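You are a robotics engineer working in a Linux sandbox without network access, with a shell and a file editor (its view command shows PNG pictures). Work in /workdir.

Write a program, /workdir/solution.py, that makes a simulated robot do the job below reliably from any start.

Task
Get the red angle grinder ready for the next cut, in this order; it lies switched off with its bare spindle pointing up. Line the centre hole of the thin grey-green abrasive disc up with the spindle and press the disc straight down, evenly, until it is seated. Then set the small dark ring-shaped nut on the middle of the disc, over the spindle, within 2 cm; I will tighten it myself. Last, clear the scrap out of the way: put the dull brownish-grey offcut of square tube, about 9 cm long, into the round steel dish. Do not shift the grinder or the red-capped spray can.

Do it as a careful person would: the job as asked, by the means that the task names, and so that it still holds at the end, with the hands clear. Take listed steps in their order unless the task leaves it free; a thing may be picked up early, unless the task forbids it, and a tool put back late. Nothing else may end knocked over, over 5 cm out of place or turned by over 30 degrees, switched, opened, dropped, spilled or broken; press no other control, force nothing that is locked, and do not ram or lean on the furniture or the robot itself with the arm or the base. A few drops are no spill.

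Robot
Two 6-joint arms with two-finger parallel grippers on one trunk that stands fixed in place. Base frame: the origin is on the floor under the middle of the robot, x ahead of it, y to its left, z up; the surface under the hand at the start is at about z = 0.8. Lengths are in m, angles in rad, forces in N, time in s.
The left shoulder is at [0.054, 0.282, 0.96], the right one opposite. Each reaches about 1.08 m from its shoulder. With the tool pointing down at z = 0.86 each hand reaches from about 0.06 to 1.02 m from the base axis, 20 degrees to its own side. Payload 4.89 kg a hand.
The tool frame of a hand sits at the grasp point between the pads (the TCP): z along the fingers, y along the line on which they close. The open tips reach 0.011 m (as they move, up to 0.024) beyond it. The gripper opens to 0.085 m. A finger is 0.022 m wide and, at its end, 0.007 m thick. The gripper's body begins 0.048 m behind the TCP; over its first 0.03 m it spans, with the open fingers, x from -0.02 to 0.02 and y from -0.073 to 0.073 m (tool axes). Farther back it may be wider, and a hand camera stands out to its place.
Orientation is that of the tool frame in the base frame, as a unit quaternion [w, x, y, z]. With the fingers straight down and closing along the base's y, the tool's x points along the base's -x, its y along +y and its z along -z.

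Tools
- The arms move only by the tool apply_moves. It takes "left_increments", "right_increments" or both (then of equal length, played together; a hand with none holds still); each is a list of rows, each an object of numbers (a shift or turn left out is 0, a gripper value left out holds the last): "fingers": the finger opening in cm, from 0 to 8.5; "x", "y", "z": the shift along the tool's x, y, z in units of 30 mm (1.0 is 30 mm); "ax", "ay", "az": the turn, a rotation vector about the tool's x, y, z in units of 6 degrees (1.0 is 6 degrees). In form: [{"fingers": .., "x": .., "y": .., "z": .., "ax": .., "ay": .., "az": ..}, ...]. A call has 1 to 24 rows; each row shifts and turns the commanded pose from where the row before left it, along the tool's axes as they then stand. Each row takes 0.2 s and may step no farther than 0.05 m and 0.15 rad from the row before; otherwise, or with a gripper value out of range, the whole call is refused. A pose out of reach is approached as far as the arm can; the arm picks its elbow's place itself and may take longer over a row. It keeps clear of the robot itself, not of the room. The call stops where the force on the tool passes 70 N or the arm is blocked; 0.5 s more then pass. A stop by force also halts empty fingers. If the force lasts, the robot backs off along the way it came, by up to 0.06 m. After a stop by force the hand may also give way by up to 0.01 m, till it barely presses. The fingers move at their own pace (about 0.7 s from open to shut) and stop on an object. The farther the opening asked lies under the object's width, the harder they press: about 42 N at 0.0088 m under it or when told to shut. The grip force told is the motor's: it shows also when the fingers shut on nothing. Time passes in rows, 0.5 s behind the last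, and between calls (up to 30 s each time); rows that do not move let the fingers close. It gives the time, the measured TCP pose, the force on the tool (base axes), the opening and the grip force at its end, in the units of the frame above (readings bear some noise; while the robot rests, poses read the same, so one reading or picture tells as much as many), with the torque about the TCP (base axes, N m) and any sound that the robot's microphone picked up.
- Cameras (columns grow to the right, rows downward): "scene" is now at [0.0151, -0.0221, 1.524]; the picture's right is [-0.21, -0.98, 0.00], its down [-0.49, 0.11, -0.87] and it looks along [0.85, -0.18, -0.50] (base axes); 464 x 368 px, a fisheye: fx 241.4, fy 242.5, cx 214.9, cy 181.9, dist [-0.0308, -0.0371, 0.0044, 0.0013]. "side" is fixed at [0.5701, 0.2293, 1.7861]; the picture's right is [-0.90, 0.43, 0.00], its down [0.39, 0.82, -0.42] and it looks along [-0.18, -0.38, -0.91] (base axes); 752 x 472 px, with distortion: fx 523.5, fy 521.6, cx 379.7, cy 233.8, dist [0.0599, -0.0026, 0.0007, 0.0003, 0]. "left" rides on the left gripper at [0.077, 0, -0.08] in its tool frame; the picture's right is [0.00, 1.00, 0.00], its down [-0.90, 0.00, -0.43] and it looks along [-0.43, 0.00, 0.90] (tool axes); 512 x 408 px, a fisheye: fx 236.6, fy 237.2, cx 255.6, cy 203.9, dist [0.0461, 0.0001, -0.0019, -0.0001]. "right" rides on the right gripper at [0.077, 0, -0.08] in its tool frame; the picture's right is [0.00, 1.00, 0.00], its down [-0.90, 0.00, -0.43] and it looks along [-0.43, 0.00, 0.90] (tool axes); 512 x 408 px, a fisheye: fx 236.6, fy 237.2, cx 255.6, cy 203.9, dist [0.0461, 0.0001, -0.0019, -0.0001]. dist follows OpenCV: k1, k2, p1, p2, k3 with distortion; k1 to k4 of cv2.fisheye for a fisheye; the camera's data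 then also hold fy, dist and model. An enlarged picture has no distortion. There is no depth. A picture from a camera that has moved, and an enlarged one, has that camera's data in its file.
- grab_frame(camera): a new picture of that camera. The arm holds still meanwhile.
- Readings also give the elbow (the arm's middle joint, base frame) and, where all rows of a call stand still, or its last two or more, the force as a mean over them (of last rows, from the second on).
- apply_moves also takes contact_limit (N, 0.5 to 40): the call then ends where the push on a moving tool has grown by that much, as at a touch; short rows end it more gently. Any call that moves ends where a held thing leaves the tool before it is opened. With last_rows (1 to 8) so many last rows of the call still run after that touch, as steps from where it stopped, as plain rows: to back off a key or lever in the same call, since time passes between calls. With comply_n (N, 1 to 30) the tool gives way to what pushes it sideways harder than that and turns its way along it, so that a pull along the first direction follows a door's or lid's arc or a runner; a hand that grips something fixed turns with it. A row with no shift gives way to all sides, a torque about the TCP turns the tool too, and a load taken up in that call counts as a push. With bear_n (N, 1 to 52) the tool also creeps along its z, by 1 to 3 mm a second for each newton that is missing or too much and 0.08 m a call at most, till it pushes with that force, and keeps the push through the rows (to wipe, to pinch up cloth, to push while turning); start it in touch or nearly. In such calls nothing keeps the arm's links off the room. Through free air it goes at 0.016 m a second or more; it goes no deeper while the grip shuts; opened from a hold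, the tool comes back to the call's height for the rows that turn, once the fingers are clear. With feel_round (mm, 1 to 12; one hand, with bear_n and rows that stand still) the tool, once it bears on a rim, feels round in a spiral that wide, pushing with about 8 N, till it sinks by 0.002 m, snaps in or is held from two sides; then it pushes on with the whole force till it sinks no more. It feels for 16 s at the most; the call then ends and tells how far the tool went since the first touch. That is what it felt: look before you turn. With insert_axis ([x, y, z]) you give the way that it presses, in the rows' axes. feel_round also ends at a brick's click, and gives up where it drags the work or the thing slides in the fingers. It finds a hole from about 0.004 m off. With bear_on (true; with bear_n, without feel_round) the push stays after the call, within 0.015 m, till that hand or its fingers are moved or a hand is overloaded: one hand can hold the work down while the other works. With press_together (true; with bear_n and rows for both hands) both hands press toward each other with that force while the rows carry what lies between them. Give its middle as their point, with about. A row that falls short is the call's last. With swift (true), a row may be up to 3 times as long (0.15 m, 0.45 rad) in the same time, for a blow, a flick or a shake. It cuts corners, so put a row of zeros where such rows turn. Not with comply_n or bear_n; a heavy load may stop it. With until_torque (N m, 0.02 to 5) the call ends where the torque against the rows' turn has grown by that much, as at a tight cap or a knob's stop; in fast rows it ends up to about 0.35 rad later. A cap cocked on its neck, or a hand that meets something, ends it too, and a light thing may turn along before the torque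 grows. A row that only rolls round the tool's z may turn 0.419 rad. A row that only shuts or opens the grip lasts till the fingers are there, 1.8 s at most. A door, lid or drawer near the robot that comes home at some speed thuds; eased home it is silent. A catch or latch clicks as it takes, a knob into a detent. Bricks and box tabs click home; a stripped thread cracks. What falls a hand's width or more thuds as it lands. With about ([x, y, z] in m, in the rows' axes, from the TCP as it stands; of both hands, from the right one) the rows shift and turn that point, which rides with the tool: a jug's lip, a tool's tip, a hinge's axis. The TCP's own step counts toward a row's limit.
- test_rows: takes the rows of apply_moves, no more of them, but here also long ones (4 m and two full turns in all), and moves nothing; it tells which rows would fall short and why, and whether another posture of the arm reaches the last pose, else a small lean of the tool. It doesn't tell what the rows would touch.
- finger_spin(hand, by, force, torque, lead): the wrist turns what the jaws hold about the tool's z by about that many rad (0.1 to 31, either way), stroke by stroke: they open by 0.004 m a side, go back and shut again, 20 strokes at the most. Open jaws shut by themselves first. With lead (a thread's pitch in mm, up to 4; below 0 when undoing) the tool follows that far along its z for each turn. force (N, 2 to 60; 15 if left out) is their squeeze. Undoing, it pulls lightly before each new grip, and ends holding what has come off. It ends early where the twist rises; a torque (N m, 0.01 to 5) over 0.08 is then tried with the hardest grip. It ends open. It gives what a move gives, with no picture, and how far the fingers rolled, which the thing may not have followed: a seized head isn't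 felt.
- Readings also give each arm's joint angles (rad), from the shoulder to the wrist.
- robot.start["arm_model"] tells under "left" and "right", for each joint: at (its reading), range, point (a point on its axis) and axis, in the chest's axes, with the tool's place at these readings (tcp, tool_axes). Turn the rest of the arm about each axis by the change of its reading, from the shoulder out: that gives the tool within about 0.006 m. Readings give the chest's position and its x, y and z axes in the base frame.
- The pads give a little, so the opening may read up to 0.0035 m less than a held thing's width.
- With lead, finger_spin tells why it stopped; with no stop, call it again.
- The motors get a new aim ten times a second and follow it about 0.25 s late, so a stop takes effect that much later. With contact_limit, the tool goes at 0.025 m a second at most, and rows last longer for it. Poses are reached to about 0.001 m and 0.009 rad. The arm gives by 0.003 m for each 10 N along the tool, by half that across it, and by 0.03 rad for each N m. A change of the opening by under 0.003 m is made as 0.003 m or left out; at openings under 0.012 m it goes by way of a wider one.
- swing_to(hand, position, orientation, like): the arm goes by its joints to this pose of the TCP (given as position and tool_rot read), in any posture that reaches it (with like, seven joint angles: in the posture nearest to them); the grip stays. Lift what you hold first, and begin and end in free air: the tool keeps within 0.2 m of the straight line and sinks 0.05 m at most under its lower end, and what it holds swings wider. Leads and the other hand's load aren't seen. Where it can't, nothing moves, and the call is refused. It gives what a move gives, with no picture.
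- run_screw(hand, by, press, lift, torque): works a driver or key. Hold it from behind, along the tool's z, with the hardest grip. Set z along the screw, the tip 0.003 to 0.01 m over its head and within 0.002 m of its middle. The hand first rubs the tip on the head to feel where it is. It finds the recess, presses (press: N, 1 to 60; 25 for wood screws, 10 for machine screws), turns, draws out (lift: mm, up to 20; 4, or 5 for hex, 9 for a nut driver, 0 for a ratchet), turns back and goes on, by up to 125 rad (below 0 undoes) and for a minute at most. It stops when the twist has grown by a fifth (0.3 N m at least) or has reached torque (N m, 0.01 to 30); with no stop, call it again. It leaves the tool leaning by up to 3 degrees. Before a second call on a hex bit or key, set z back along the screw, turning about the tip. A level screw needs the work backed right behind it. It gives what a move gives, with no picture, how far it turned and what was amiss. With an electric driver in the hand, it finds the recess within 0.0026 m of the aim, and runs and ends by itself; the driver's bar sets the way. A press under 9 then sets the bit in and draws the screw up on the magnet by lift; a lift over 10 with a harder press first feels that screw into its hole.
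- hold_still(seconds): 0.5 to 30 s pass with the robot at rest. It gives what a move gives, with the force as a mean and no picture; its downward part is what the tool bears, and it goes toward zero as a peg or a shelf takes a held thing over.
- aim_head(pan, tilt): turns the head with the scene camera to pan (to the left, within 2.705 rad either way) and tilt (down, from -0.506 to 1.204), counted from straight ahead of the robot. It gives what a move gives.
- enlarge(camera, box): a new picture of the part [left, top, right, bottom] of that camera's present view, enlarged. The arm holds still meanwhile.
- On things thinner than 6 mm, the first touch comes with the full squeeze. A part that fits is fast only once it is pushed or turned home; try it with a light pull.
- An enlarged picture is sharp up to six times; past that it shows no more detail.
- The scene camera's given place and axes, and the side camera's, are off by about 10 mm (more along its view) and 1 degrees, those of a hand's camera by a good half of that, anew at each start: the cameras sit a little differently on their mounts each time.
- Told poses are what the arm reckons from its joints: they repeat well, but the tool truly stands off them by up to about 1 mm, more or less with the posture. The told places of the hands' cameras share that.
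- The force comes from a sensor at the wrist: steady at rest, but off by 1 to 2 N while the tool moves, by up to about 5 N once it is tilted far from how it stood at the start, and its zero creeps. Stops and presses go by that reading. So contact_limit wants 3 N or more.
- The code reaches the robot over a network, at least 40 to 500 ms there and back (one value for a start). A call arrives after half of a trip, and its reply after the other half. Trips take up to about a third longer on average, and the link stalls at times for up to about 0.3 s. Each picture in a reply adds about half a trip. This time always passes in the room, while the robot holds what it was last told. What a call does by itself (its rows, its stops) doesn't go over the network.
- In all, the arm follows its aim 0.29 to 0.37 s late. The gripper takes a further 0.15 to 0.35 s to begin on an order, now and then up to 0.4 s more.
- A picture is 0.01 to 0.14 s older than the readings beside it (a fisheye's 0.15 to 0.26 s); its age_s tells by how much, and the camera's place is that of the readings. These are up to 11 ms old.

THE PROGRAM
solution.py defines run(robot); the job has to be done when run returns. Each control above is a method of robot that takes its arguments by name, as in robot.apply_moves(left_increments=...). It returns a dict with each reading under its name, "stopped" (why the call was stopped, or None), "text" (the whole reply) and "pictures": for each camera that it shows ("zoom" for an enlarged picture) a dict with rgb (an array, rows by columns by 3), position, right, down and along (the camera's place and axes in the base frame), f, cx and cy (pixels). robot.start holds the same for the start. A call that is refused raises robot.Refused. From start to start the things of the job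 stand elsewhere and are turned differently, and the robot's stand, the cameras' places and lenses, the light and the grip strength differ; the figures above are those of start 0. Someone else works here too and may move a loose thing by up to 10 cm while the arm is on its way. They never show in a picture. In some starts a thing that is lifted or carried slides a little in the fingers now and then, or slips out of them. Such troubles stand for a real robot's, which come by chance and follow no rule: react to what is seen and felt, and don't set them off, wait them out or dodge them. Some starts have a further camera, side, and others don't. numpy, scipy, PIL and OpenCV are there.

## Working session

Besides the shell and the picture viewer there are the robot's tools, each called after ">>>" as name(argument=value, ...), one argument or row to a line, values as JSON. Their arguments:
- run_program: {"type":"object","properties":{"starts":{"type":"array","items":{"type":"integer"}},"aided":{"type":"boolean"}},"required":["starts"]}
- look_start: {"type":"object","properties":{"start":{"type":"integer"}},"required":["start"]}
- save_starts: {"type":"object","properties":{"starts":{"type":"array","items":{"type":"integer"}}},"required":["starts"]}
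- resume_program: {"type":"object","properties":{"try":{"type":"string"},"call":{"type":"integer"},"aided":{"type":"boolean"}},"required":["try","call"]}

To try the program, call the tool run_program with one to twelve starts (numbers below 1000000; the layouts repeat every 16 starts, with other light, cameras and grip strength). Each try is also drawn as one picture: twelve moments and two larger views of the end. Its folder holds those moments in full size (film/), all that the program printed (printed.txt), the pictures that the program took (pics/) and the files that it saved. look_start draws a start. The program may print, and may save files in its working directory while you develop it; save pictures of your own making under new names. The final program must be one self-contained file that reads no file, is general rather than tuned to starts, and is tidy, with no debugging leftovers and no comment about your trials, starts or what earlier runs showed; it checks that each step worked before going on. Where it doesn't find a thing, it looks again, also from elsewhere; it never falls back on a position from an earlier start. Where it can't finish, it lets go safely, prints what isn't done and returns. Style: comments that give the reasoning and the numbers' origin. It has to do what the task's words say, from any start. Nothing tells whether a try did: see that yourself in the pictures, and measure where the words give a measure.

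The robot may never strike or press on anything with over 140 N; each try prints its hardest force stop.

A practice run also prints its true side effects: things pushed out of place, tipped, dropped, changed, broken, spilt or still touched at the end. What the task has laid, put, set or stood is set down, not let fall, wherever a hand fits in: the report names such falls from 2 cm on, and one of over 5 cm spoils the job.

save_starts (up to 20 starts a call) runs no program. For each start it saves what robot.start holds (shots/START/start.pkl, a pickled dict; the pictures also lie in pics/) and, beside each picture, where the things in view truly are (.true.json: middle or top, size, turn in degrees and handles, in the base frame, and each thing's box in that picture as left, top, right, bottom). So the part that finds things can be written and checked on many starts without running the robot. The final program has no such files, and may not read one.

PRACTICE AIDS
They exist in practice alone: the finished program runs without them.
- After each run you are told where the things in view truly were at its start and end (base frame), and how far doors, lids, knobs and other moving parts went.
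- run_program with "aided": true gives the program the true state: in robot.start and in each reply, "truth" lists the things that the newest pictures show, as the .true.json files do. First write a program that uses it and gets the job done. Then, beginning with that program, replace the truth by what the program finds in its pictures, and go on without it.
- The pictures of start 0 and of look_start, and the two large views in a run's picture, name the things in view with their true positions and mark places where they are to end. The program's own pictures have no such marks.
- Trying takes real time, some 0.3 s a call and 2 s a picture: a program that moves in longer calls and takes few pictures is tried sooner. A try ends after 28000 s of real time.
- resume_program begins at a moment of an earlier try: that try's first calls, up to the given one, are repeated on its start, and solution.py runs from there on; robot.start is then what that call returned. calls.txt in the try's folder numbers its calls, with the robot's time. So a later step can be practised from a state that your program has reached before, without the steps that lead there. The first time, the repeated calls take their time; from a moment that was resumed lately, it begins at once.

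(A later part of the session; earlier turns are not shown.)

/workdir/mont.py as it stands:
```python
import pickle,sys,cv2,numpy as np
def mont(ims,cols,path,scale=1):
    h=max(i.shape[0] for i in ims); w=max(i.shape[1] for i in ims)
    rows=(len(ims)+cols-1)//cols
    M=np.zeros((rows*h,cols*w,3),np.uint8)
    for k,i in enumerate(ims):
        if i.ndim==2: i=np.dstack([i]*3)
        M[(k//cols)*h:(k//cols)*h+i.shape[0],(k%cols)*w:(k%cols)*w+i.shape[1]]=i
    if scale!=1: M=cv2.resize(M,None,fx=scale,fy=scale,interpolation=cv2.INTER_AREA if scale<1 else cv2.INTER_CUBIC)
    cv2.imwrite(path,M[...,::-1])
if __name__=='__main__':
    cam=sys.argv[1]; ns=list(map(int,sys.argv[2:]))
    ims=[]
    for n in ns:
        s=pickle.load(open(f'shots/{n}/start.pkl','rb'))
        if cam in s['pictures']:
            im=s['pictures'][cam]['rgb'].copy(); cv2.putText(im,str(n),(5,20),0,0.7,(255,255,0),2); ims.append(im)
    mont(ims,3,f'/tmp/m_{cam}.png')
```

View /tmp/a.png

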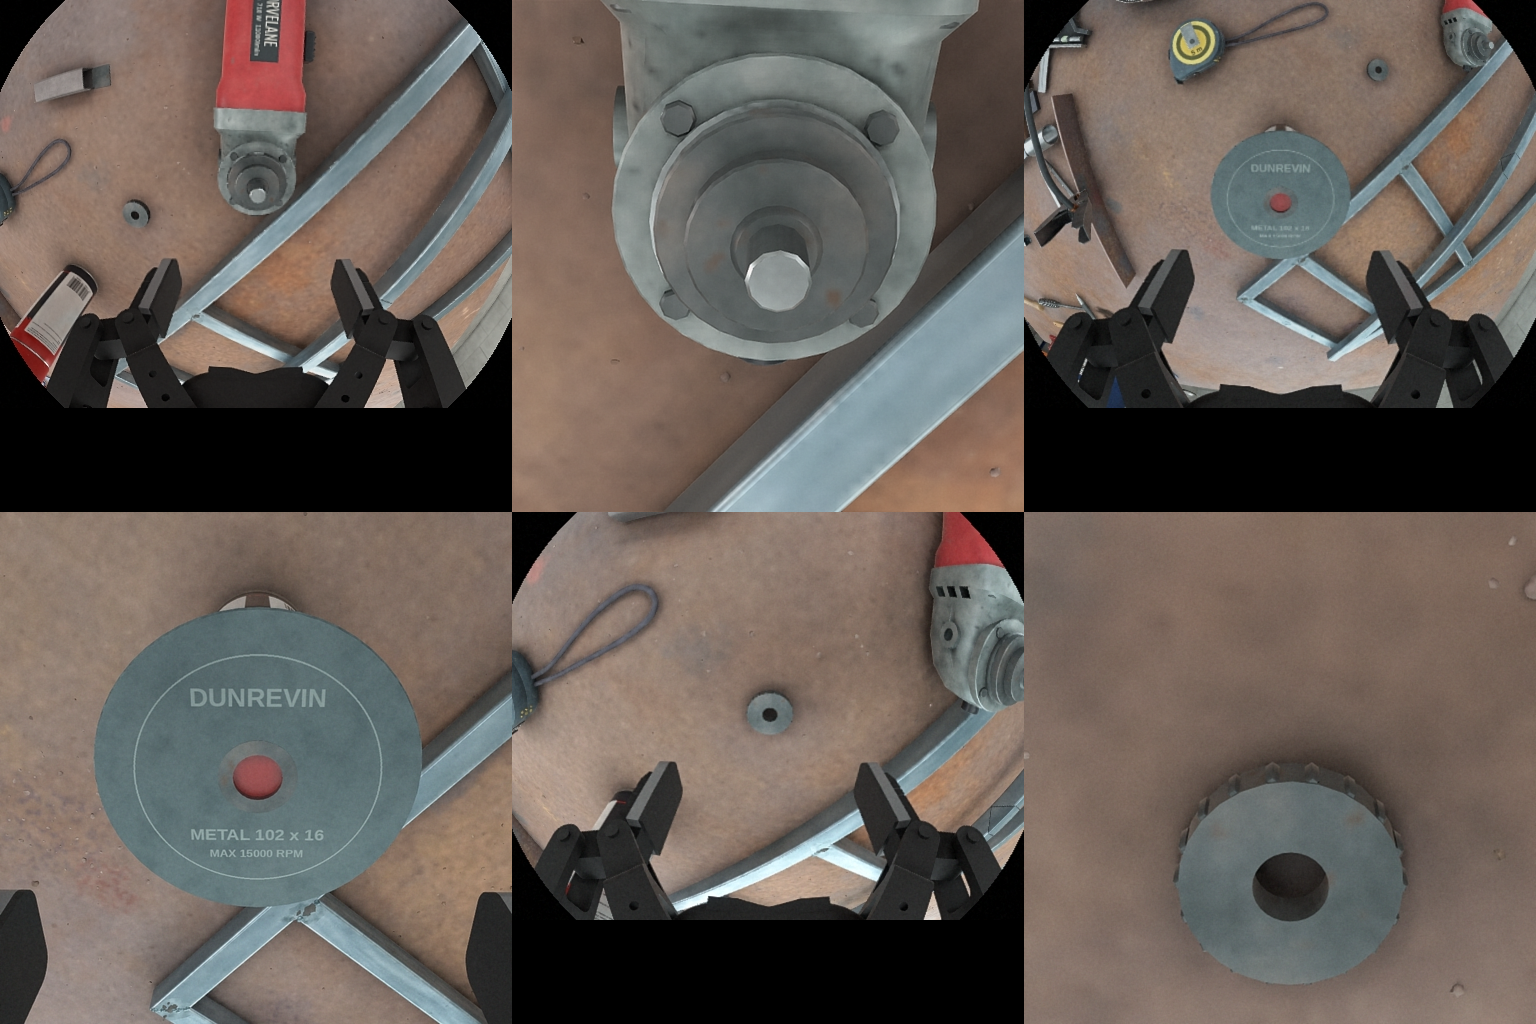

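View /tmp/b.png

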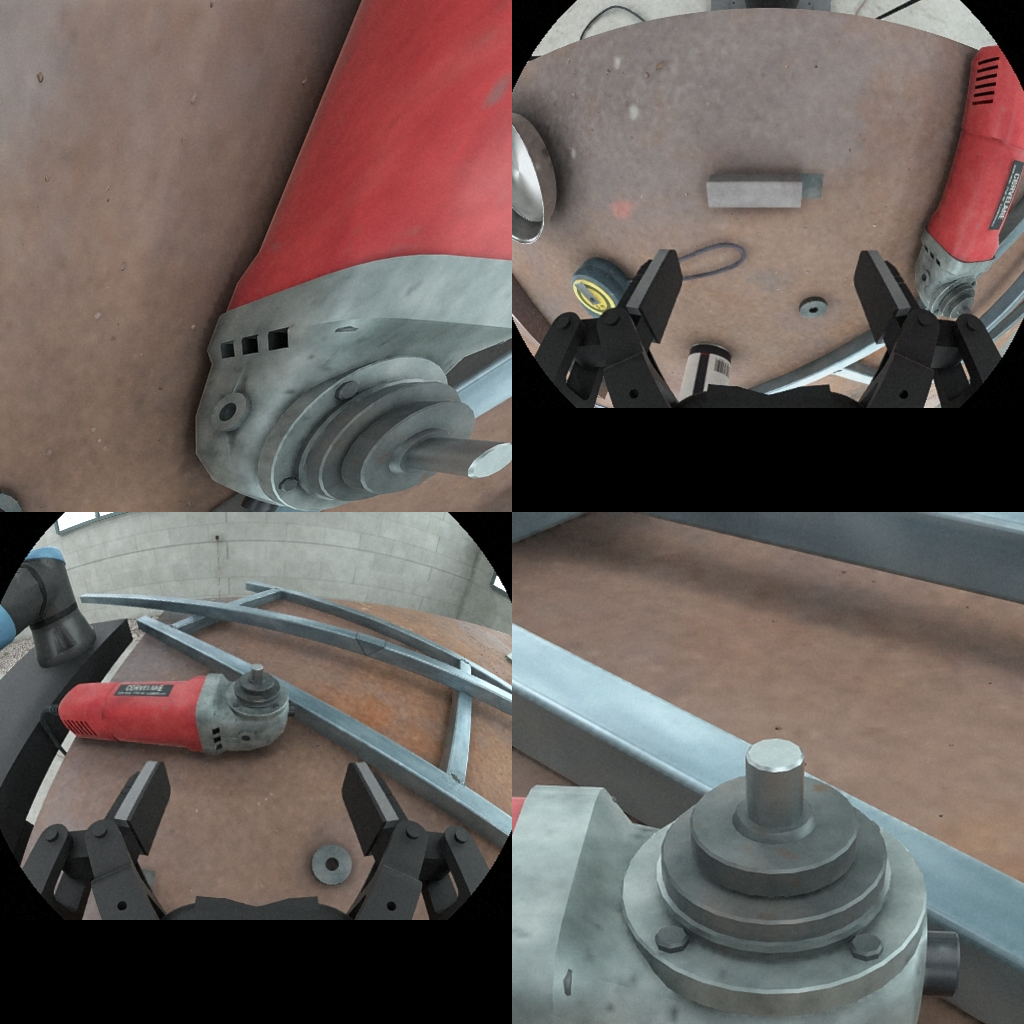

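View /workdir/runs/002_start0/film.png

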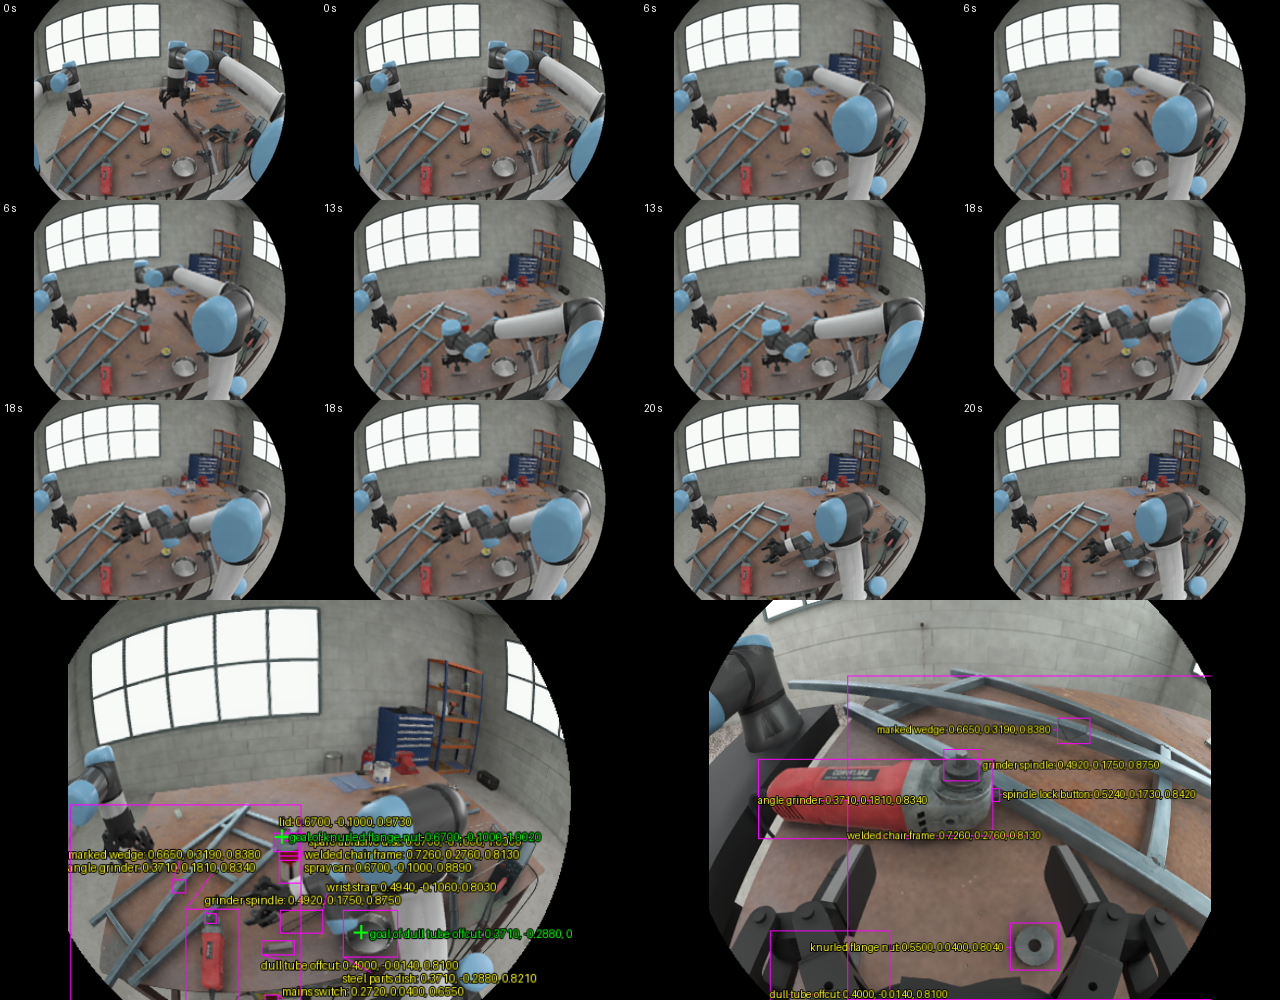

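```bash
mkdir -p /workdir/dev && cd /workdir/dev && cat > base.py <<'E'
import numpy as np, pickle, cv2
from scipy.spatial.transform import Rotation as Rot
from scipy.optimize import least_squares
DOWN=np.array([[-1.,0,0],[0,1,0],[0,0,-1]])
def qmat(q): return Rot.from_quat([q[1],q[2],q[3],q[0]]).as_matrix()
def quat(R):
    x,y,z,w=Rot.from_matrix(R).as_quat(); return [float(w),float(x),float(y),float(z)]
def rot(v): return Rot.from_rotvec(v).as_matrix()
def Rz(a): return rot([0,0,a])
def level(h,up=1):
    z=np.array([np.cos(h),np.sin(h),0]); y=np.array([0,0,1.0*up]); return np.stack([np.cross(y,z),y,z],1)
def fk(m,chest,q):
    R=np.eye(3); t=np.zeros(3); pts=[]
    for at,p,a,qi in zip(m['at'],m['point'],m['axis'],q):
        p=np.array(p); a=np.array(a)
        pts.append(R@p+t+chest)
        if not a.any(): continue
        Q=rot(a/np.linalg.norm(a)*(qi-at))
        t=t+R@(p-Q@p); R=R@Q
    A=np.array(m['tool_axes']).T
    U,_,V=np.linalg.svd(A)
    return R@np.array(m['tcp'])+t+chest,R@(U@V),pts
def ik(m,chest,p,R,q0):
    idx=[0,1,3,4,5,6]
    def f(x):
        q=np.zeros(7); q[idx]=x
        pp,RR,_=fk(m,chest,q)
        return np.r_[pp-p,0.3*Rot.from_matrix(RR@R.T).as_rotvec()]
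    s=least_squares(f,np.array(q0)[idx]); q=np.zeros(7); q[idx]=s.x
    return q,np.linalg.norm(s.fun)
class B:
    def __init__(s,robot): s.r=robot; s.last=robot.start; s.n=0
    def pose(s,h): return np.array(s.last[h+'_position']),qmat(s.last[h+'_tool_rot'])
    def rows(s,h,p,R,step=0.04,ang=0.14,fingers=None):
        p0,R0=s.pose(h)
        rv=Rot.from_matrix(R0.T@R).as_rotvec()
        n=int(max(1,np.ceil(np.linalg.norm(p-p0)/step),np.ceil(np.linalg.norm(rv)/ang)))
        out=[];Rc=R0
        for i in range(n):
            d=Rc.T@(p-p0)/n/0.03; a=rv/n/np.radians(6)
            r=dict(x=d[0],y=d[1],z=d[2],ax=a[0],ay=a[1],az=a[2])
            if fingers is not None: r['fingers']=fingers
            out.append({k:float(v) for k,v in r.items()}); Rc=Rc@Rot.from_rotvec(rv/n).as_matrix()
        return out
    def show(s,h,tag=''):
        L=s.last
        print(tag,h,L[h+'_position'],L[h+'_tool_rot'],'F',L[h+'_contact_force'],'T',L[h+'_torque'],'op',L[h+'_opening'],L[h+'_grasp_force'],'q',L[h+'_joint angles'],L['stopped'],L['t'],[l for l in L['text'].split('\n') if not l.startswith(('left','right','chest','head','t:'))])
    def go(s,h,p,R,step=0.04,ang=0.14,**k):
        rows=s.rows(h,np.array(p,float),R,step,ang,fingers=k.pop('fingers',None))
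        for i in range(0,len(rows),24):
            s.last=s.r.apply_moves(**{h+'_increments':rows[i:i+24]},**k)
            if s.last['stopped']: break
        s.show(h,'go %s'%np.round(p,4))
    def raw(s,h,rows,**k):
        s.last=s.r.apply_moves(**{h+'_increments':rows},**k); s.show(h,'raw %s'%rows[:1])
    def save(s,r,name):
        r=dict(r); r['state']={k:v for k,v in s.last.items() if k!='pictures'}
        pickle.dump(r,open(name+'.pkl','wb'))
    def truth(s,r=None):
        r=r or s.r.start
        return {t['name']:t for t in r['truth']}
    def zoom(s,cam,P,half,name):
        r=s.r.grab_frame(camera=cam); s.save(r,name+'_f'); pic=r['pictures'][cam]
        u=project(pic,np.array([P]))[0]; H,W=pic['rgb'].shape[:2]
        u=np.clip(u,half,[W-half,H-half])
        z=s.r.enlarge(camera=cam,box=[int(u[0]-half),int(u[1]-half),int(u[0]+half),int(u[1]+half)]); s.save(z,name)
        return z
def project(pic,P):
    A=np.stack([pic['right'],pic['down'],pic['along']]); c=(np.asarray(P,float)-pic['position'])@A.T
    fx=pic['f']; fy=pic.get('fy',fx); m=pic.get('model')
    if m=='fisheye':
        r=np.hypot(c[...,0],c[...,1]); th=np.arctan2(r,c[...,2]); k=pic['dist']
        s=th*(1+k[0]*th**2+k[1]*th**4+k[2]*th**6+k[3]*th**8)/np.maximum(r,1e-12)
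        x,y=c[...,0]*s,c[...,1]*s
    else:
        x,y=c[...,0]/c[...,2],c[...,1]/c[...,2]
        if m=='radial':
            k=pic['dist']; r2=x*x+y*y; s=1+k[0]*r2+k[1]*r2**2+k[4]*r2**3
            x,y=x*s+2*k[2]*x*y+k[3]*(r2+2*x*x),y*s+k[2]*(r2+2*y*y)+2*k[3]*x*y
    return np.stack([fx*x+pic['cx'],fy*y+pic['cy']],-1)
E
cat > kin.py <<'E'
from base import *
s=pickle.load(open('../shots/0/start.pkl','rb'))
m=s['arm_model']['right']; ch=np.array(s['chest position'])
np.set_printoptions(precision=3,suppress=True)
print(fk(m,ch,[0.25, 0.656, 0.0, 2.129, 3.391, 0.422, 2.222]))
for name,c,h in [('can',[0.67,-0.1,1.0],20),('can',[0.67,-0.1,1.0],45),('sp',[0.492,0.175,0.872],75),('sp',[0.492,0.175,0.872],88),('sp',[0.442,0.175,0.872],88),('sp',[0.542,0.175,0.872],88),('sp',[0.542,0.125,0.872],88)]:
  for up in (1,-1):
    R=level(np.radians(h),up); p=np.array(c)-0.058*R[:,2]
    q,e=ik(m,ch,p,R,[0.2,0.3,0,2.0,0.7,-0.6,0])
    print(name,h,up,q,round(e,4),fk(m,ch,q)[2][3:])
E
python3 kin.py; for j in ../runs/002_start0/pics/0{02_left,03_zoom,11_right,12_zoom,13_zoom}.json; do cat $j; echo; done; python3 -c "
import pickle
r=pickle.load(open('../runs/002_start0/b.pkl','rb')); print(r.keys(), r['text'], r['truth'])
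r=pickle.load(open('../runs/002_start0/a.pkl','rb')); print(r.keys(), r['text'])"
```

```text
(array([0.49 , 0.056, 0.905]), array([[ 0.002,  1.   ,  0.   ],
       [ 0.337, -0.001,  0.942],
       [ 0.942, -0.001, -0.337]]), [array([ 0.06, -0.42,  0.96]), array([ 0.026, -0.286,  0.96 ]), array([ 0.026, -0.286,  0.96 ]), array([ 0.309, -0.349,  1.297]), array([ 0.442, -0.315,  0.929]), array([ 0.41 , -0.192,  0.929]), array([ 0.49 , -0.078,  0.953])])
can 20 1 [ 0.237  0.215  0.     2.134  0.778 -1.459 -1.571] 0.0 [array([ 0.146, -0.392,  1.375]), array([ 0.418, -0.326,  1.1  ]), array([ 0.388, -0.203,  1.1  ]), array([ 0.482, -0.168,  1.   ])]
can 20 -1 [ 0.237  0.215  0.     2.134  0.778 -1.459  1.571] 0.0 [array([ 0.146, -0.392,  1.375]), array([ 0.418, -0.326,  1.1  ]), array([ 0.388, -0.203,  1.1  ]), array([ 0.482, -0.168,  1.   ])]
can 45 1 [-0.067  0.254  0.     2.081  0.764 -0.718 -1.571] 0.0 [array([ 0.167, -0.42 ,  1.371]), array([ 0.449, -0.439,  1.1  ]), array([ 0.458, -0.312,  1.1  ]), array([ 0.529, -0.241,  1.   ])]
can 45 -1 [-0.067  0.254  0.     2.081  0.764 -0.718  1.571] 0.0 [array([ 0.167, -0.42 ,  1.371]), array([ 0.449, -0.439,  1.1  ]), array([ 0.458, -0.312,  1.1  ]), array([ 0.529, -0.241,  1.   ])]
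sp 75 1 [ 0.42   0.614  0.     1.983  1.026 -0.682 -1.571] 0.0 [array([ 0.281, -0.314,  1.307]), array([ 0.466, -0.231,  0.972]), array([ 0.414, -0.115,  0.972]), array([ 0.44 , -0.018,  0.872])]
sp 75 -1 [ 0.42   0.614  0.     1.983  1.026 -0.682  1.571] 0.0 [array([ 0.281, -0.314,  1.307]), array([ 0.466, -0.231,  0.972]), array([ 0.414, -0.115,  0.972]), array([ 0.44 , -0.018,  0.872])]
sp 88 1 [ 0.347  0.682  0.     1.836  0.946 -0.382 -1.571] 0.0 [array([ 0.309, -0.322,  1.29 ]), array([ 0.525, -0.244,  0.972]), array([ 0.482, -0.125,  0.972]), array([ 0.485, -0.025,  0.872])]
sp 88 -1 [ 0.347  0.681  0.     1.836  0.946 -0.382  1.571] 0.0 [array([ 0.309, -0.322,  1.29 ]), array([ 0.525, -0.244,  0.972]), array([ 0.482, -0.125,  0.972]), array([ 0.485, -0.025,  0.872])]
sp 88 1 [ 0.384  0.624  0.     1.961  1.014 -0.419 -1.571] 0.0 [array([ 0.287, -0.32 ,  1.305]), array([ 0.479, -0.243,  0.972]), array([ 0.432, -0.125,  0.972]), array([ 0.435, -0.025,  0.872])]
sp 88 -1 [ 0.385  0.624  0.     1.962  1.014 -0.419  1.571] 0.0 [array([ 0.287, -0.32 ,  1.305]), array([ 0.479, -0.243,  0.972]), array([ 0.432, -0.125,  0.972]), array([ 0.435, -0.025,  0.872])]
sp 88 1 [ 0.316  0.745  0.     1.699  0.873 -0.35  -1.571] 0.0 [array([ 0.332, -0.324,  1.272]), array([ 0.571, -0.246,  0.972]), array([ 0.532, -0.125,  0.972]), array([ 0.535, -0.025,  0.872])]
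sp 88 -1 [ 0.316  0.745  0.     1.699  0.873 -0.35   1.571] 0.0 [array([ 0.332, -0.324,  1.272]), array([ 0.571, -0.246,  0.972]), array([ 0.532, -0.125,  0.972]), array([ 0.535, -0.025,  0.872])]
sp 88 1 [ 0.224  0.707  0.     1.781  0.917 -0.259 -1.571] 0.0 [array([ 0.327, -0.352,  1.283]), array([ 0.56 , -0.299,  0.972]), array([ 0.532, -0.175,  0.972]), array([ 0.535, -0.075,  0.872])]
sp 88 -1 [ 0.224  0.707  0.     1.781  0.917 -0.259  1.571] 0.0 [array([ 0.327, -0.352,  1.283]), array([ 0.56 , -0.299,  0.972]), array([ 0.532, -0.175,  0.972]), array([ 0.535, -0.075,  0.872])]
{"position": [0.4461, 0.1749, 1.0158], "right": [0.0004, 1.0, 0.0014], "down": [0.9018, -0.0009, 0.4321], "along": [0.4321, 0.001, -0.9018], "f": 236.6, "cx": 255.6, "cy": 203.9, "fy": 237.2, "dist": [0.0461, 0.0001, -0.0019, -0.0001], "model": "fisheye", "age_s": 0.207}
{"position": [0.446, 0.175, 1.0159], "right": [0.0005, 1.0, 0.0007], "down": [0.9017, -0.0008, 0.4322], "along": [0.4322, 0.0004, -0.9017], "f": 961.6, "cx": 254.1, "cy": 316.7, "age_s": 0.19}
{"position": [0.4736, 0.0393, 0.9628], "right": [-0.0058, 1.0, -0.003], "down": [0.9009, 0.0066, 0.434], "along": [0.434, -0.0002, -0.9009], "f": 236.6, "cx": 255.6, "cy": 203.9, "fy": 237.2, "dist": [0.0461, 0.0001, -0.0019, -0.0001], "model": "fisheye", "age_s": 0.187}
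{"position": [0.4737, 0.0393, 0.9628], "right": [-0.0058, 1.0, -0.003], "down": [0.901, 0.0065, 0.4338], "along": [0.4338, -0.0002, -0.901], "f": 1161.0, "cx": 253.7, "cy": 379.4, "age_s": 0.18}
{"position": [0.4737, 0.0393, 0.9628], "right": [-0.0057, 1.0, -0.0029], "down": [0.901, 0.0065, 0.4337], "along": [0.4337, -0.0002, -0.901], "f": 240.8, "cx": -4.6, "cy": 516.3, "age_s": 0.197}
dict_keys(['stopped', 'text', '4.06 times; it has an f, cx and cy of its own', 'truth', 'pictures']) 4.06 times; it has an f, cx and cy of its own [{'name': 'grinder spindle', 'centre': [0.492, 0.175, 0.875], 'moves': 'turns', 'axis': [0.0, 0.02, 1.0], 'pivot': [0.492, 0.175, 0.876], 'now': -0.0, 'shut_open': [0.0, 360.0]}, {'name': 'knurled flange nut', 'centre': [0.55, 0.04, 0.804], 'size': [0.032, 0.032, 0.008], 'yaw': 90.0, 'tilt': 0, 'foot_top_z': [0.8, 0.807]}, {'name': 'spare abrasive disc', 'centre': [0.67, -0.1, 1.0], 'size': [0.102, 0.102, 0.002], 'yaw': 90.0, 'tilt': 0, 'foot_top_z': [0.999, 1.001]}, {'name': 'dull tube offcut', 'centre': [0.4, -0.014, 0.81], 'size': [0.092, 0.022, 0.02], 'yaw': 90.0, 'tilt': 0, 'foot_top_z': [0.8, 0.82]}, {'name': 'steel parts dish', 'centre': [0.371, -0.288, 0.821], 'size': [0.15, 0.146, 0.042], 'yaw': -87.0, 'tilt': 0, 'foot_top_z': [0.8, 0.842]}, {'name': 'spindle lock button', 'centre': [0.524, 0.173, 0.842], 'moves': 'slides', 'axis': [-1.0, 0.05, 0.0], 'now': -0.0, 'shut_open': [0.0, 0.004]}, {'name': 'angle grinder', 'centre': [0.371, 0.181, 0.834], 'size': [0.301, 0.066, 0.069], 'yaw': -3.0, 'tilt': 1, 'foot_top_z': [0.799, 0.87]}, {'name': 'grinder switch', 'centre': [0.394, 0.213, 0.83], 'handles': [[0.394, 0.216, 0.83]], 'moves': 'slides', 'axis': [1.0, -0.05, 0.0], 'now': 0.0, 'shut_open': [0.0, 0.013]}, {'name': 'marked wedge', 'centre':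 [0.665, 0.319, 0.838], 'size': [0.047, 0.025, 0.024], 'yaw': 152.0, 'tilt': 0, 'foot_top_z': [0.826, 0.85]}, {'name': 'welded chair frame', 'centre': [0.726, 0.276, 0.813], 'size': [0.99, 0.366, 0.027], 'yaw': 138.0, 'tilt': 0, 'foot_top_z': [0.8, 0.827]}, {'name': 'lid', 'centre': [0.67, -0.1, 0.973], 'size': [0.066, 0.066, 0.051], 'yaw': 90.0, 'tilt': 0, 'foot_top_z': [0.947, 0.999]}, {'name': 'wrist strap', 'centre': [0.494, -0.106, 0.803], 'corners': [[0.458, -0.049, 0.802], [0.515, -0.178, 0.806], [0.522, -0.177, 0.806], [0.473, -0.036, 0.802]], 'top_z': 0.806}, {'name': 'spray can', 'centre': [0.67, -0.1, 0.889], 'size': [0.066, 0.066, 0.179], 'yaw': 90.0, 'tilt': 0, 'foot_top_z': [0.8, 0.979]}, {'name': 'tape measure', 'centre': [0.521, -0.218, 0.818], 'size': [0.081, 0.071, 0.036], 'yaw': 113.0, 'tilt': 0, 'foot_top_z': [0.8, 0.836]}, {'name': 'tape hook', 'centre': [0.568, -0.244, 0.818], 'handles': [[0.57, -0.243, 0.818]], 'moves': 'slides', 'axis': [0.39, -0.92, 0.0], 'now': -0.0, 'shut_open': [0.0, 1.0]}, {'name': 'earth clamp', 'centre': [0.727, -0.385, 0.909], 'size': [0.135, 0.022, 0.15], 'yaw': 96.0, 'tilt': 0, 'foot_top_z': [0.834, 0.985]}]
dict_keys(['stopped', 'text', 'taken', 'truth', 'pictures']) taken
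```

```bash
cd /workdir/dev && cat > e2.py <<'E'
def run(robot):
    b=B(robot); T=b.truth(); ch=np.array(robot.start['chest position']); M=robot.start['arm_model']
    sp=np.array(T['grinder spindle']['centre']); d=np.array(T['spare abrasive disc']['centre'])
    # left: look at the spindle
    b.go('left',sp+[0.077,0,0.07],DOWN)
    b.raw('left',[{}]); b.raw('left',[{}])
    b.raw('left',[{'x':0.01}]);b.raw('left',[{'x':0.01}]);b.raw('left',[{'x':0.01}]);b.raw('left',[{'x':-0.01}]);b.raw('left',[{'x':-0.01}]);b.raw('left',[{'x':-0.01}])
    b.raw('left',[{'y':0.01}]);b.raw('left',[{'y':0.01}]);b.raw('left',[{'y':0.01}]);b.raw('left',[{'y':-0.01}]);b.raw('left',[{'y':-0.01}]);b.raw('left',[{'y':-0.01}])
    b.go('left',sp+[0,0,0.06],DOWN,fingers=0)
    b.raw('left',[{'fingers':0}])
    b.save(robot.grab_frame(camera='left'),'closed')
    b.go('left',sp+[0,0,0.015],DOWN,step=0.003,contact_limit=3)
    b.go('left',sp+[0,0,0.06],DOWN)
    b.go('left',sp+[0,-0.1,0.06],DOWN)
    b.go('left',[sp[0],sp[1]-0.1,0.84],DOWN)
    b.go('left',[sp[0],sp[1]-0.1,0.80],DOWN,step=0.003,contact_limit=3)
    b.go('left',sp+[0,-0.1,0.1],DOWN)
    b.go('left',sp+[0.077,0.1,0.25],DOWN,fingers=8.5)
    # right
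    R=level(np.radians(35),-1)
    p=d-0.12*R[:,2]+[0,0,0.12]
    q,e=ik(M['right'],ch,p,R,[0.2,0.3,0,2.0,0.7,-0.6,0]); print(q,e)
    b.last=robot.swing_to(hand='right',position=p.tolist(),orientation=quat(R),like=q.tolist()); b.show('right','swing')
    b.go('right',d-0.10*R[:,2]+[0,0,0.001],R,fingers=2.0)
    b.go('right',d-0.10*R[:,2]+[0,0,0.001],R,fingers=2.0)
    b.zoom('right',d,80,'pre')
    b.go('right',d-0.061*R[:,2]+[0,0,0.001],R,step=0.005,contact_limit=3)
    b.zoom('right',d-0.045*R[:,2],50,'pre2')
    b.raw('right',[{'fingers':0}])
    b.zoom('right',d-0.045*R[:,2],50,'held')
    p,R0=b.pose('right')
    b.go('right',p+[0,0,0.03],R,step=0.01)
    b.zoom('right',d+[0,0,0.03],80,'lift')
    R=level(np.radians(85),-1)
    b.go('right',sp-0.061*R[:,2]+[0,0,0.15],R,step=0.02,ang=0.07)
    b.go('right',sp-0.061*R[:,2]+[0,0,0.02],R,step=0.02)
    b.go('right',sp-0.061*R[:,2]+[0,0,0.02],R,step=0.02)
    b.go('left',sp+[0.077,0,0.12],DOWN)
    b.zoom('left',sp+[0,0,0.02],80,'over')
    b.zoom('right',sp+[0,0,0.01],60,'overs')
    b.save(robot.grab_frame(camera='side'),'side')
    b.save(robot.grab_frame(camera='scene'),'scene')
E
cat base.py e2.py > ../solution.py
cat > view.py <<'E'
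import sys,pickle
sys.path.insert(0,'/workdir')
from mont import mont
d=sys.argv[1]; cols=int(sys.argv[2])
ims=[list(pickle.load(open(f'{d}/{n}.pkl','rb'))['pictures'].values())[0]['rgb'] for n in sys.argv[3:]]
mont(ims,cols,'/tmp/v.png')
E
```

```text
(no output)
```

>>> run_program(
  starts=[0],
  aided=true,
)

```text
start 0: the program ran to its end; ended at 52 s after 49 calls; force stops 0; side effects: disc is still touched; picture: runs/003_start0/film.png
truly, at the start (base frame, m): grinder spindle middle [0.492, 0.175, 0.875], turned to -0.0 degrees (shut 0.0, open 360.0); knurled flange nut middle [0.55, 0.04, 0.804], turned 90.0 degrees; spare abrasive disc middle [0.67, -0.1, 1.0], turned 90.0 degrees; dull tube offcut middle [0.4, -0.014, 0.81], turned 90.0 degrees; steel parts dish middle [0.371, -0.288, 0.821], turned -87.0 degrees; lid middle [0.67, -0.1, 0.973], turned 90.0 degrees; marked wedge middle [0.665, 0.319, 0.838], turned 152.0 degrees; spindle lock button middle [0.524, 0.173, 0.842], slid to -0.0 (shut 0.0, open 0.004); welded chair frame middle [0.726, 0.276, 0.813], turned 138.0 degrees; tape measure middle [0.521, -0.218, 0.818], turned 113.0 degrees; spray can middle [0.67, -0.1, 0.889], turned 90.0 degrees; tape hook middle [0.568, -0.244, 0.818], slid to -0.0 (shut 0.0, open 1.0); grinder switch middle [0.394, 0.213, 0.83], slid to 0.0 (shut 0.0, open 0.013); angle grinder middle [0.371, 0.181, 0.834], turned -3.0 degrees; earth clamp middle [0.727, -0.385, 0.909], turned 96.0 degrees; earth clamp lever middle [0.733, -0.433, 0.926], turned to -0.3 degrees (shut -4.0, open 36.0)
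truly, at the end (base frame, m): grinder spindle middle [0.492, 0.175, 0.875], turned to 0.0 degrees (shut 0.0, open 360.0); knurled flange nut middle [0.55, 0.04, 0.804], turned 90.0 degrees; spare abrasive disc middle [0.493, 0.175, 0.895], turned 140.0 degrees; dull tube offcut middle [0.4, -0.014, 0.81], turned 90.0 degrees; steel parts dish middle [0.371, -0.288, 0.821], turned -87.0 degrees; spindle lock button middle [0.524, 0.173, 0.842], slid to -0.0 (shut 0.0, open 0.004); angle grinder middle [0.371, 0.181, 0.834], turned -3.0 degrees; grinder switch middle [0.394, 0.213, 0.83], slid to -0.0 (shut 0.0, open 0.013); marked wedge middle [0.665, 0.319, 0.838], turned 152.0 degrees; wrist strap middle [0.494, -0.106, 0.803]; welded chair frame middle [0.726, 0.276, 0.813], turned 138.0 degrees; spray can middle [0.67, -0.1, 0.889], turned 90.0 degrees; lid middle [0.67, -0.1, 0.973], turned 90.0 degrees; mains switch middle [0.272, 0.04, 0.655], turned to 90.0 degrees (shut 0.0, open 90.0); tape measure middle [0.521, -0.218, 0.818], turned 113.0 degrees; tape hook middle [0.568, -0.244, 0.818], slid to -0.0 (shut 0.0, open 1.0)
truly, parts that move: grinder spindle turns from 0 (shut) to 360 (open) degrees: -0 at the start, -0 to -0 on the way, 0 at the end; spindle lock button slides from 0 (shut) to 4 (open) mm: -0 at the start, -0 to -0 on the way, -0 at the end; tape hook slides from 0 (shut) to 1000 (open) mm: -0 at the start, -0 to -0 on the way, -0 at the end; grinder switch slides from 0 (shut) to 13 (open) mm: 0 at the start, 0 to 0 on the way, -0 at the end; earth clamp lever turns from -4 (shut) to 36 (open) degrees: -0.3 at the start, -0.3 to -0.3 on the way, -0.3 at the end; mains switch turns from 0 (shut) to 90 (open) degrees: 90 at the start,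 90 to 90 on the way, 90 at the end
 0.0748, 0.9745] [0.0, 0.0, 1.0, -0.002] F [-0.4, 0.1, 0.5] T [-0.02, -0.07, -0.02] op 0.0 33.8 q [0.429, 0.185, 0.0, 1.81, 1.997, 1.567, 0.429] None 27.6 []
go [0.569 0.275 1.125] left [0.5696, 0.2749, 1.1262] [-0.002, 0.001, 1.0, 0.001] F [-0.1, 0.0, -0.1] T [0.0, -0.01, -0.01] op 0.0853 0.1 q [0.023, 0.051, 0.0, 1.56, 1.609, 1.573, 0.021] None 29.7 []
[-0.07068874 -0.12326566  0.          2.11918788  0.4250258  -0.88921545
  1.57088758] 7.925414919824292e-16
swing right [0.5716, -0.1689, 1.1199] [0.629, -0.626, 0.327, -0.325] F [3.4, 2.0, 1.3] T [-0.09, 0.18, 0.01] op 0.0853 0.1 q [-0.072, -0.122, 0.0, 2.121, 0.429, -0.887, 1.576] None 33.4 []
go [ 0.5881 -0.1574  1.001 ] right [0.5884, -0.1577, 1.0012] [-0.625, 0.63, -0.325, 0.326] F [3.6, 1.7, 1.6] T [-0.1, 0.22, 0.08] op 0.0205 0.0 q [-0.033, 0.122, 0.0, 2.241, 0.787, -0.923, 1.562] None 35.5 []
go [ 0.5881 -0.1574  1.001 ] right [0.5883, -0.1575, 1.0012] [0.627, -0.625, 0.328, -0.328] F [3.5, 1.7, 1.5] T [-0.09, 0.21, 0.07] op 0.0205 0.1 q [-0.028, 0.122, 0.0, 2.248, 0.801, -0.937, 1.573] None 36.4 []
go [ 0.62  -0.135  1.001] right [0.6199, -0.1349, 1.0007] [-0.628, 0.628, -0.325, 0.325] F [3.3, 1.6, 1.1] T [-0.07, 0.15, 0.05] op 0.0205 0.0 q [0.031, 0.208, 0.0, 2.143, 0.78, -0.99, 1.573] None 39.0 []
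raw [{'fingers': 0}] right [0.62, -0.1347, 1.0009] [-0.628, 0.628, -0.325, 0.325] F [3.0, 1.8, 1.3] T [-0.1, 0.2, 0.02] op 0.0025 36.1 q [0.033, 0.208, 0.0, 2.142, 0.778, -0.99, 1.571] None 40.8 []
go [ 0.62   -0.1347  1.0309] right [0.6199, -0.1347, 1.0315] [-0.625, 0.627, -0.329, 0.329] F [3.3, 2.2, 0.6] T [-0.07, 0.16, -0.02] op 0.0025 36.3 q [0.037, 0.148, 0.0, 2.108, 0.686, -1.004, 1.571] None 42.6 []
go [0.4867 0.1142 1.025 ] right [0.4852, 0.1129, 1.0253] [0.707, -0.706, 0.029, -0.029] F [5.2, 2.8, 0.3] T [-0.1, 0.03, 0.69] op 0.0025 36.5 q [0.353, 0.391, 0.0, 1.801, 0.627, -0.435, 1.574] None 46.6 []
go [0.4867 0.1142 0.895 ] right [0.487, 0.1146, 0.8943] [0.708, -0.705, 0.032, -0.033] F [5.1, 3.0, 0.4] T [-0.12, 0.03, 0.7] op 0.0025 36.1 q [0.356, 0.616, 0.0, 1.881, 0.934, -0.447, 1.576] None 48.8 []
go [0.4867 0.1142 0.895 ] right [0.4872, 0.1144, 0.8955] [-0.704, 0.709, -0.029, 0.029] F [5.1, 3.0, 0.3] T [-0.12, 0.04, 0.68] op 0.0025 35.8 q [0.354, 0.614, 0.0, 1.868, 0.895, -0.435, 1.557] None 49.7 []
go [0.569 0.175 0.995] left [0.5696, 0.1745, 0.9952] [0.0, 0.0, 1.0, 0.0] F [-0.1, 0.0, 0.0] T [0.01, -0.02, 0.01] op 0.0853 0.0 q [0.209, 0.197, 0.0, 1.738, 1.936, 1.571, 0.209] None 51.4 []
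```

```bash
cd /workdir/dev; cat ../runs/003_start0/printed.txt | head -26; python3 view.py ../runs/003_start0 3 closed pre_f pre pre2 held lift; cp /tmp/v.png /tmp/v1.png;  python3 view.py ../runs/003_start0 3 over_f over overs_f overs side scene
```

```text
go [0.569 0.175 0.945] left [0.5689, 0.1751, 0.9448] [0.0, 0.0, 1.0, 0.001] F [-0.1, 0.8, -0.3] T [-0.11, 0.0, 0.0] op 0.0853 0.0 q [0.209, 0.246, 0.0, 1.817, 2.063, 1.573, 0.209] None 1.9 []
raw [{}] left [0.5689, 0.1752, 0.945] [0.0, 0.0, 1.0, 0.0] F [0.0, 1.0, 0.3] T [-0.14, 0.01, 0.0] op 0.0853 0.1 q [0.209, 0.244, 0.0, 1.819, 2.063, 1.571, 0.208] None 2.8 []
raw [{}] left [0.5689, 0.1752, 0.945] [0.0, 0.0, 1.0, 0.0] F [0.2, 0.3, -0.1] T [-0.04, 0.04, 0.0] op 0.0853 0.1 q [0.209, 0.244, 0.0, 1.819, 2.063, 1.571, 0.208] None 3.7 []
raw [{'x': 0.01}] left [0.5689, 0.1752, 0.945] [0.0, 0.0, 1.0, 0.0] F [0.1, 0.8, 0.0] T [-0.12, 0.03, 0.02] op 0.0853 0.0 q [0.209, 0.244, 0.0, 1.819, 2.063, 1.571, 0.208] None 4.7 []
raw [{'x': 0.01}] left [0.5689, 0.1752, 0.945] [0.0, 0.0, 1.0, 0.0] F [0.0, 0.6, -0.2] T [-0.09, 0.02, 0.01] op 0.0853 0.0 q [0.209, 0.244, 0.0, 1.819, 2.063, 1.571, 0.208] None 5.6 []
raw [{'x': 0.01}] left [0.568, 0.1758, 0.945] [0.0, 0.0, 1.0, 0.0] F [0.2, 0.3, 0.5] T [-0.03, 0.03, 0.01] op 0.0853 0.0 q [0.209, 0.243, 0.0, 1.82, 2.065, 1.571, 0.208] None 6.5 []
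raw [{'x': -0.01}] left [0.568, 0.1758, 0.9449] [0.0, 0.0, 1.0, 0.0] F [0.1, 0.5, 0.1] T [-0.07, 0.03, 0.0] op 0.0853 0.1 q [0.209, 0.243, 0.0, 1.82, 2.065, 1.571, 0.208] None 7.4 []
raw [{'x': -0.01}] left [0.569, 0.1753, 0.9447] [0.0, 0.0, 1.0, 0.0] F [0.1, 0.2, 0.6] T [-0.04, 0.02, -0.01] op 0.0853 0.0 q [0.209, 0.246, 0.0, 1.819, 2.063, 1.571, 0.208] None 8.3 []
raw [{'x': -0.01}] left [0.569, 0.1753, 0.9448] [0.0, 0.0, 1.0, 0.0] F [0.2, 0.5, 0.4] T [-0.07, 0.02, -0.01] op 0.0853 0.1 q [0.209, 0.244, 0.0, 1.819, 2.063, 1.571, 0.208] None 9.2 []
raw [{'y': 0.01}] left [0.569, 0.1753, 0.9448] [0.0, 0.0, 1.0, 0.0] F [0.0, 0.4, 0.3] T [-0.07, -0.01, -0.01] op 0.0853 0.1 q [0.209, 0.244, 0.0, 1.819, 2.063, 1.571, 0.208] None 10.1 []
raw [{'y': 0.01}] left [0.569, 0.1753, 0.9448] [0.0, 0.0, 1.0, 0.0] F [0.1, -0.2, 0.2] T [0.01, 0.03, -0.01] op 0.0853 0.1 q [0.209, 0.244, 0.0, 1.819, 2.063, 1.571, 0.208] None 11.0 []
raw [{'y': 0.01}] left [0.5693, 0.1762, 0.9451] [0.0, 0.0, 1.0, 0.0] F [0.1, 0.1, -0.2] T [-0.02, 0.02, -0.01] op 0.0853 0.1 q [0.208, 0.244, 0.0, 1.819, 2.063, 1.571, 0.206] None 11.9 []
raw [{'y': -0.01}] left [0.5693, 0.1762, 0.9451] [0.0, 0.0, 1.0, 0.0] F [-0.2, 0.4, -0.1] T [-0.05, -0.03, 0.0] op 0.0853 0.0 q [0.208, 0.244, 0.0, 1.819, 2.063, 1.571, 0.206] None 12.8 []
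raw [{'y': -0.01}] left [0.5688, 0.1752, 0.9451] [0.0, 0.0, 1.0, 0.0] F [0.0, 0.0, 0.1] T [0.0, 0.01, 0.0] op 0.0853 0.0 q [0.209, 0.244, 0.0, 1.819, 2.063, 1.571, 0.208] None 13.8 []
raw [{'y': -0.01}] left [0.5688, 0.1752, 0.9451] [0.0, 0.0, 1.0, 0.0] F [-0.2, -0.1, 0.3] T [0.01, -0.02, 0.0] op 0.0853 0.0 q [0.209, 0.244, 0.0, 1.819, 2.063, 1.571, 0.208] None 14.7 []
go [0.492 0.175 0.935] left [0.4919, 0.1748, 0.935] [-0.002, 0.0, 1.0, 0.001] F [0.0, 0.0, 0.6] T [-0.01, 0.0, 0.0] op 0.0 33.3 q [0.243, 0.106, 0.0, 2.016, 2.119, 1.571, 0.243] None 16.6 []
raw [{'fingers': 0}] left [0.4919, 0.1748, 0.935] [-0.002, 0.0, 1.0, 0.001] F [-0.2, -0.2, 0.6] T [0.03, -0.03, -0.01] op 0.0 33.6 q [0.243, 0.106, 0.0, 2.016, 2.119, 1.571, 0.243] None 17.5 []
go [0.492 0.175 0.89 ] left [0.493, 0.1745, 0.9128] [0.003, 0.0, 1.0, 0.0] F [0.0, 0.3, 0.9] T [-0.03, -0.01, 0.0] op 0.0 33.3 q [0.243, 0.138, 0.0, 2.051, 2.192, 1.571, 0.243] stopped in row 10 (left hand): the force on the tool changed by as much as was asked; the commanded pose now lies on the row's line, as far along as the tool got 20.3 ["stopped in row 10 (left hand): the force on the tool changed by as much as was asked; the commanded pose now lies on the row's line, as far along as the tool got"]
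go [0.492 0.175 0.935] left [0.4917, 0.1754, 0.9349] [-0.002, 0.0, 1.0, 0.001] F [-0.4, 0.4, -0.3] T [-0.05, -0.05, -0.01] op 0.0 33.7 q [0.243, 0.105, 0.0, 2.018, 2.119, 1.571, 0.241] None 21.2 []
go [0.492 0.075 0.935] left [0.4918, 0.0746, 0.9345] [0.001, 0.0, 1.0, 0.0] F [-0.9, 0.3, 0.1] T [-0.05, -0.12, -0.01] op 0.0 34.0 q [0.429, 0.23, 0.0, 1.866, 2.098, 1.571, 0.431] None 22.5 []
go [0.492 0.075 0.84 ] left [0.4917, 0.0747, 0.8412] [0.0, 0.0, 1.0, -0.002] F [-0.5, 0.0, 0.3] T [0.01, -0.07, 0.01] op 0.0 33.2 q [0.429, 0.372, 0.0, 1.969, 2.344, 1.567, 0.429] None 23.9 []
go [0.492 0.075 0.8  ] left [0.4916, 0.0747, 0.8241] [-0.001, 0.0, 1.0, -0.001] F [-0.1, 0.3, 1.5] T [-0.05, -0.01, -0.01] op 0.0 33.4 q [0.429, 0.403, 0.0, 1.981, 2.384, 1.569, 0.429] stopped in row 8 (left hand): the force on the tool changed by as much as was asked; the commanded pose now lies on the row's line, as far along as the tool got 26.1 ["stopped in row 8 (left hand): the force on the tool changed by as much as was asked; the commanded pose now lies on the row's line, as far along as the tool got"]
go [0.492 0.075 0.975] left [0.4915, 0.0748, 0.9745] [0.0, 0.0, 1.0, -0.002] F [-0.4, 0.1, 0.5] T [-0.02, -0.07, -0.02] op 0.0 33.8 q [0.429, 0.185, 0.0, 1.81, 1.997, 1.567, 0.429] None 27.6 []
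go [0.569 0.275 1.125] left [0.5696, 0.2749, 1.1262] [-0.002, 0.001, 1.0, 0.001] F [-0.1, 0.0, -0.1] T [0.0, -0.01, -0.01] op 0.0853 0.1 q [0.023, 0.051, 0.0, 1.56, 1.609, 1.573, 0.021] None 29.7 []
[-0.07068874 -0.12326566  0.          2.11918788  0.4250258  -0.88921545
  1.57088758] 7.925414919824292e-16
```

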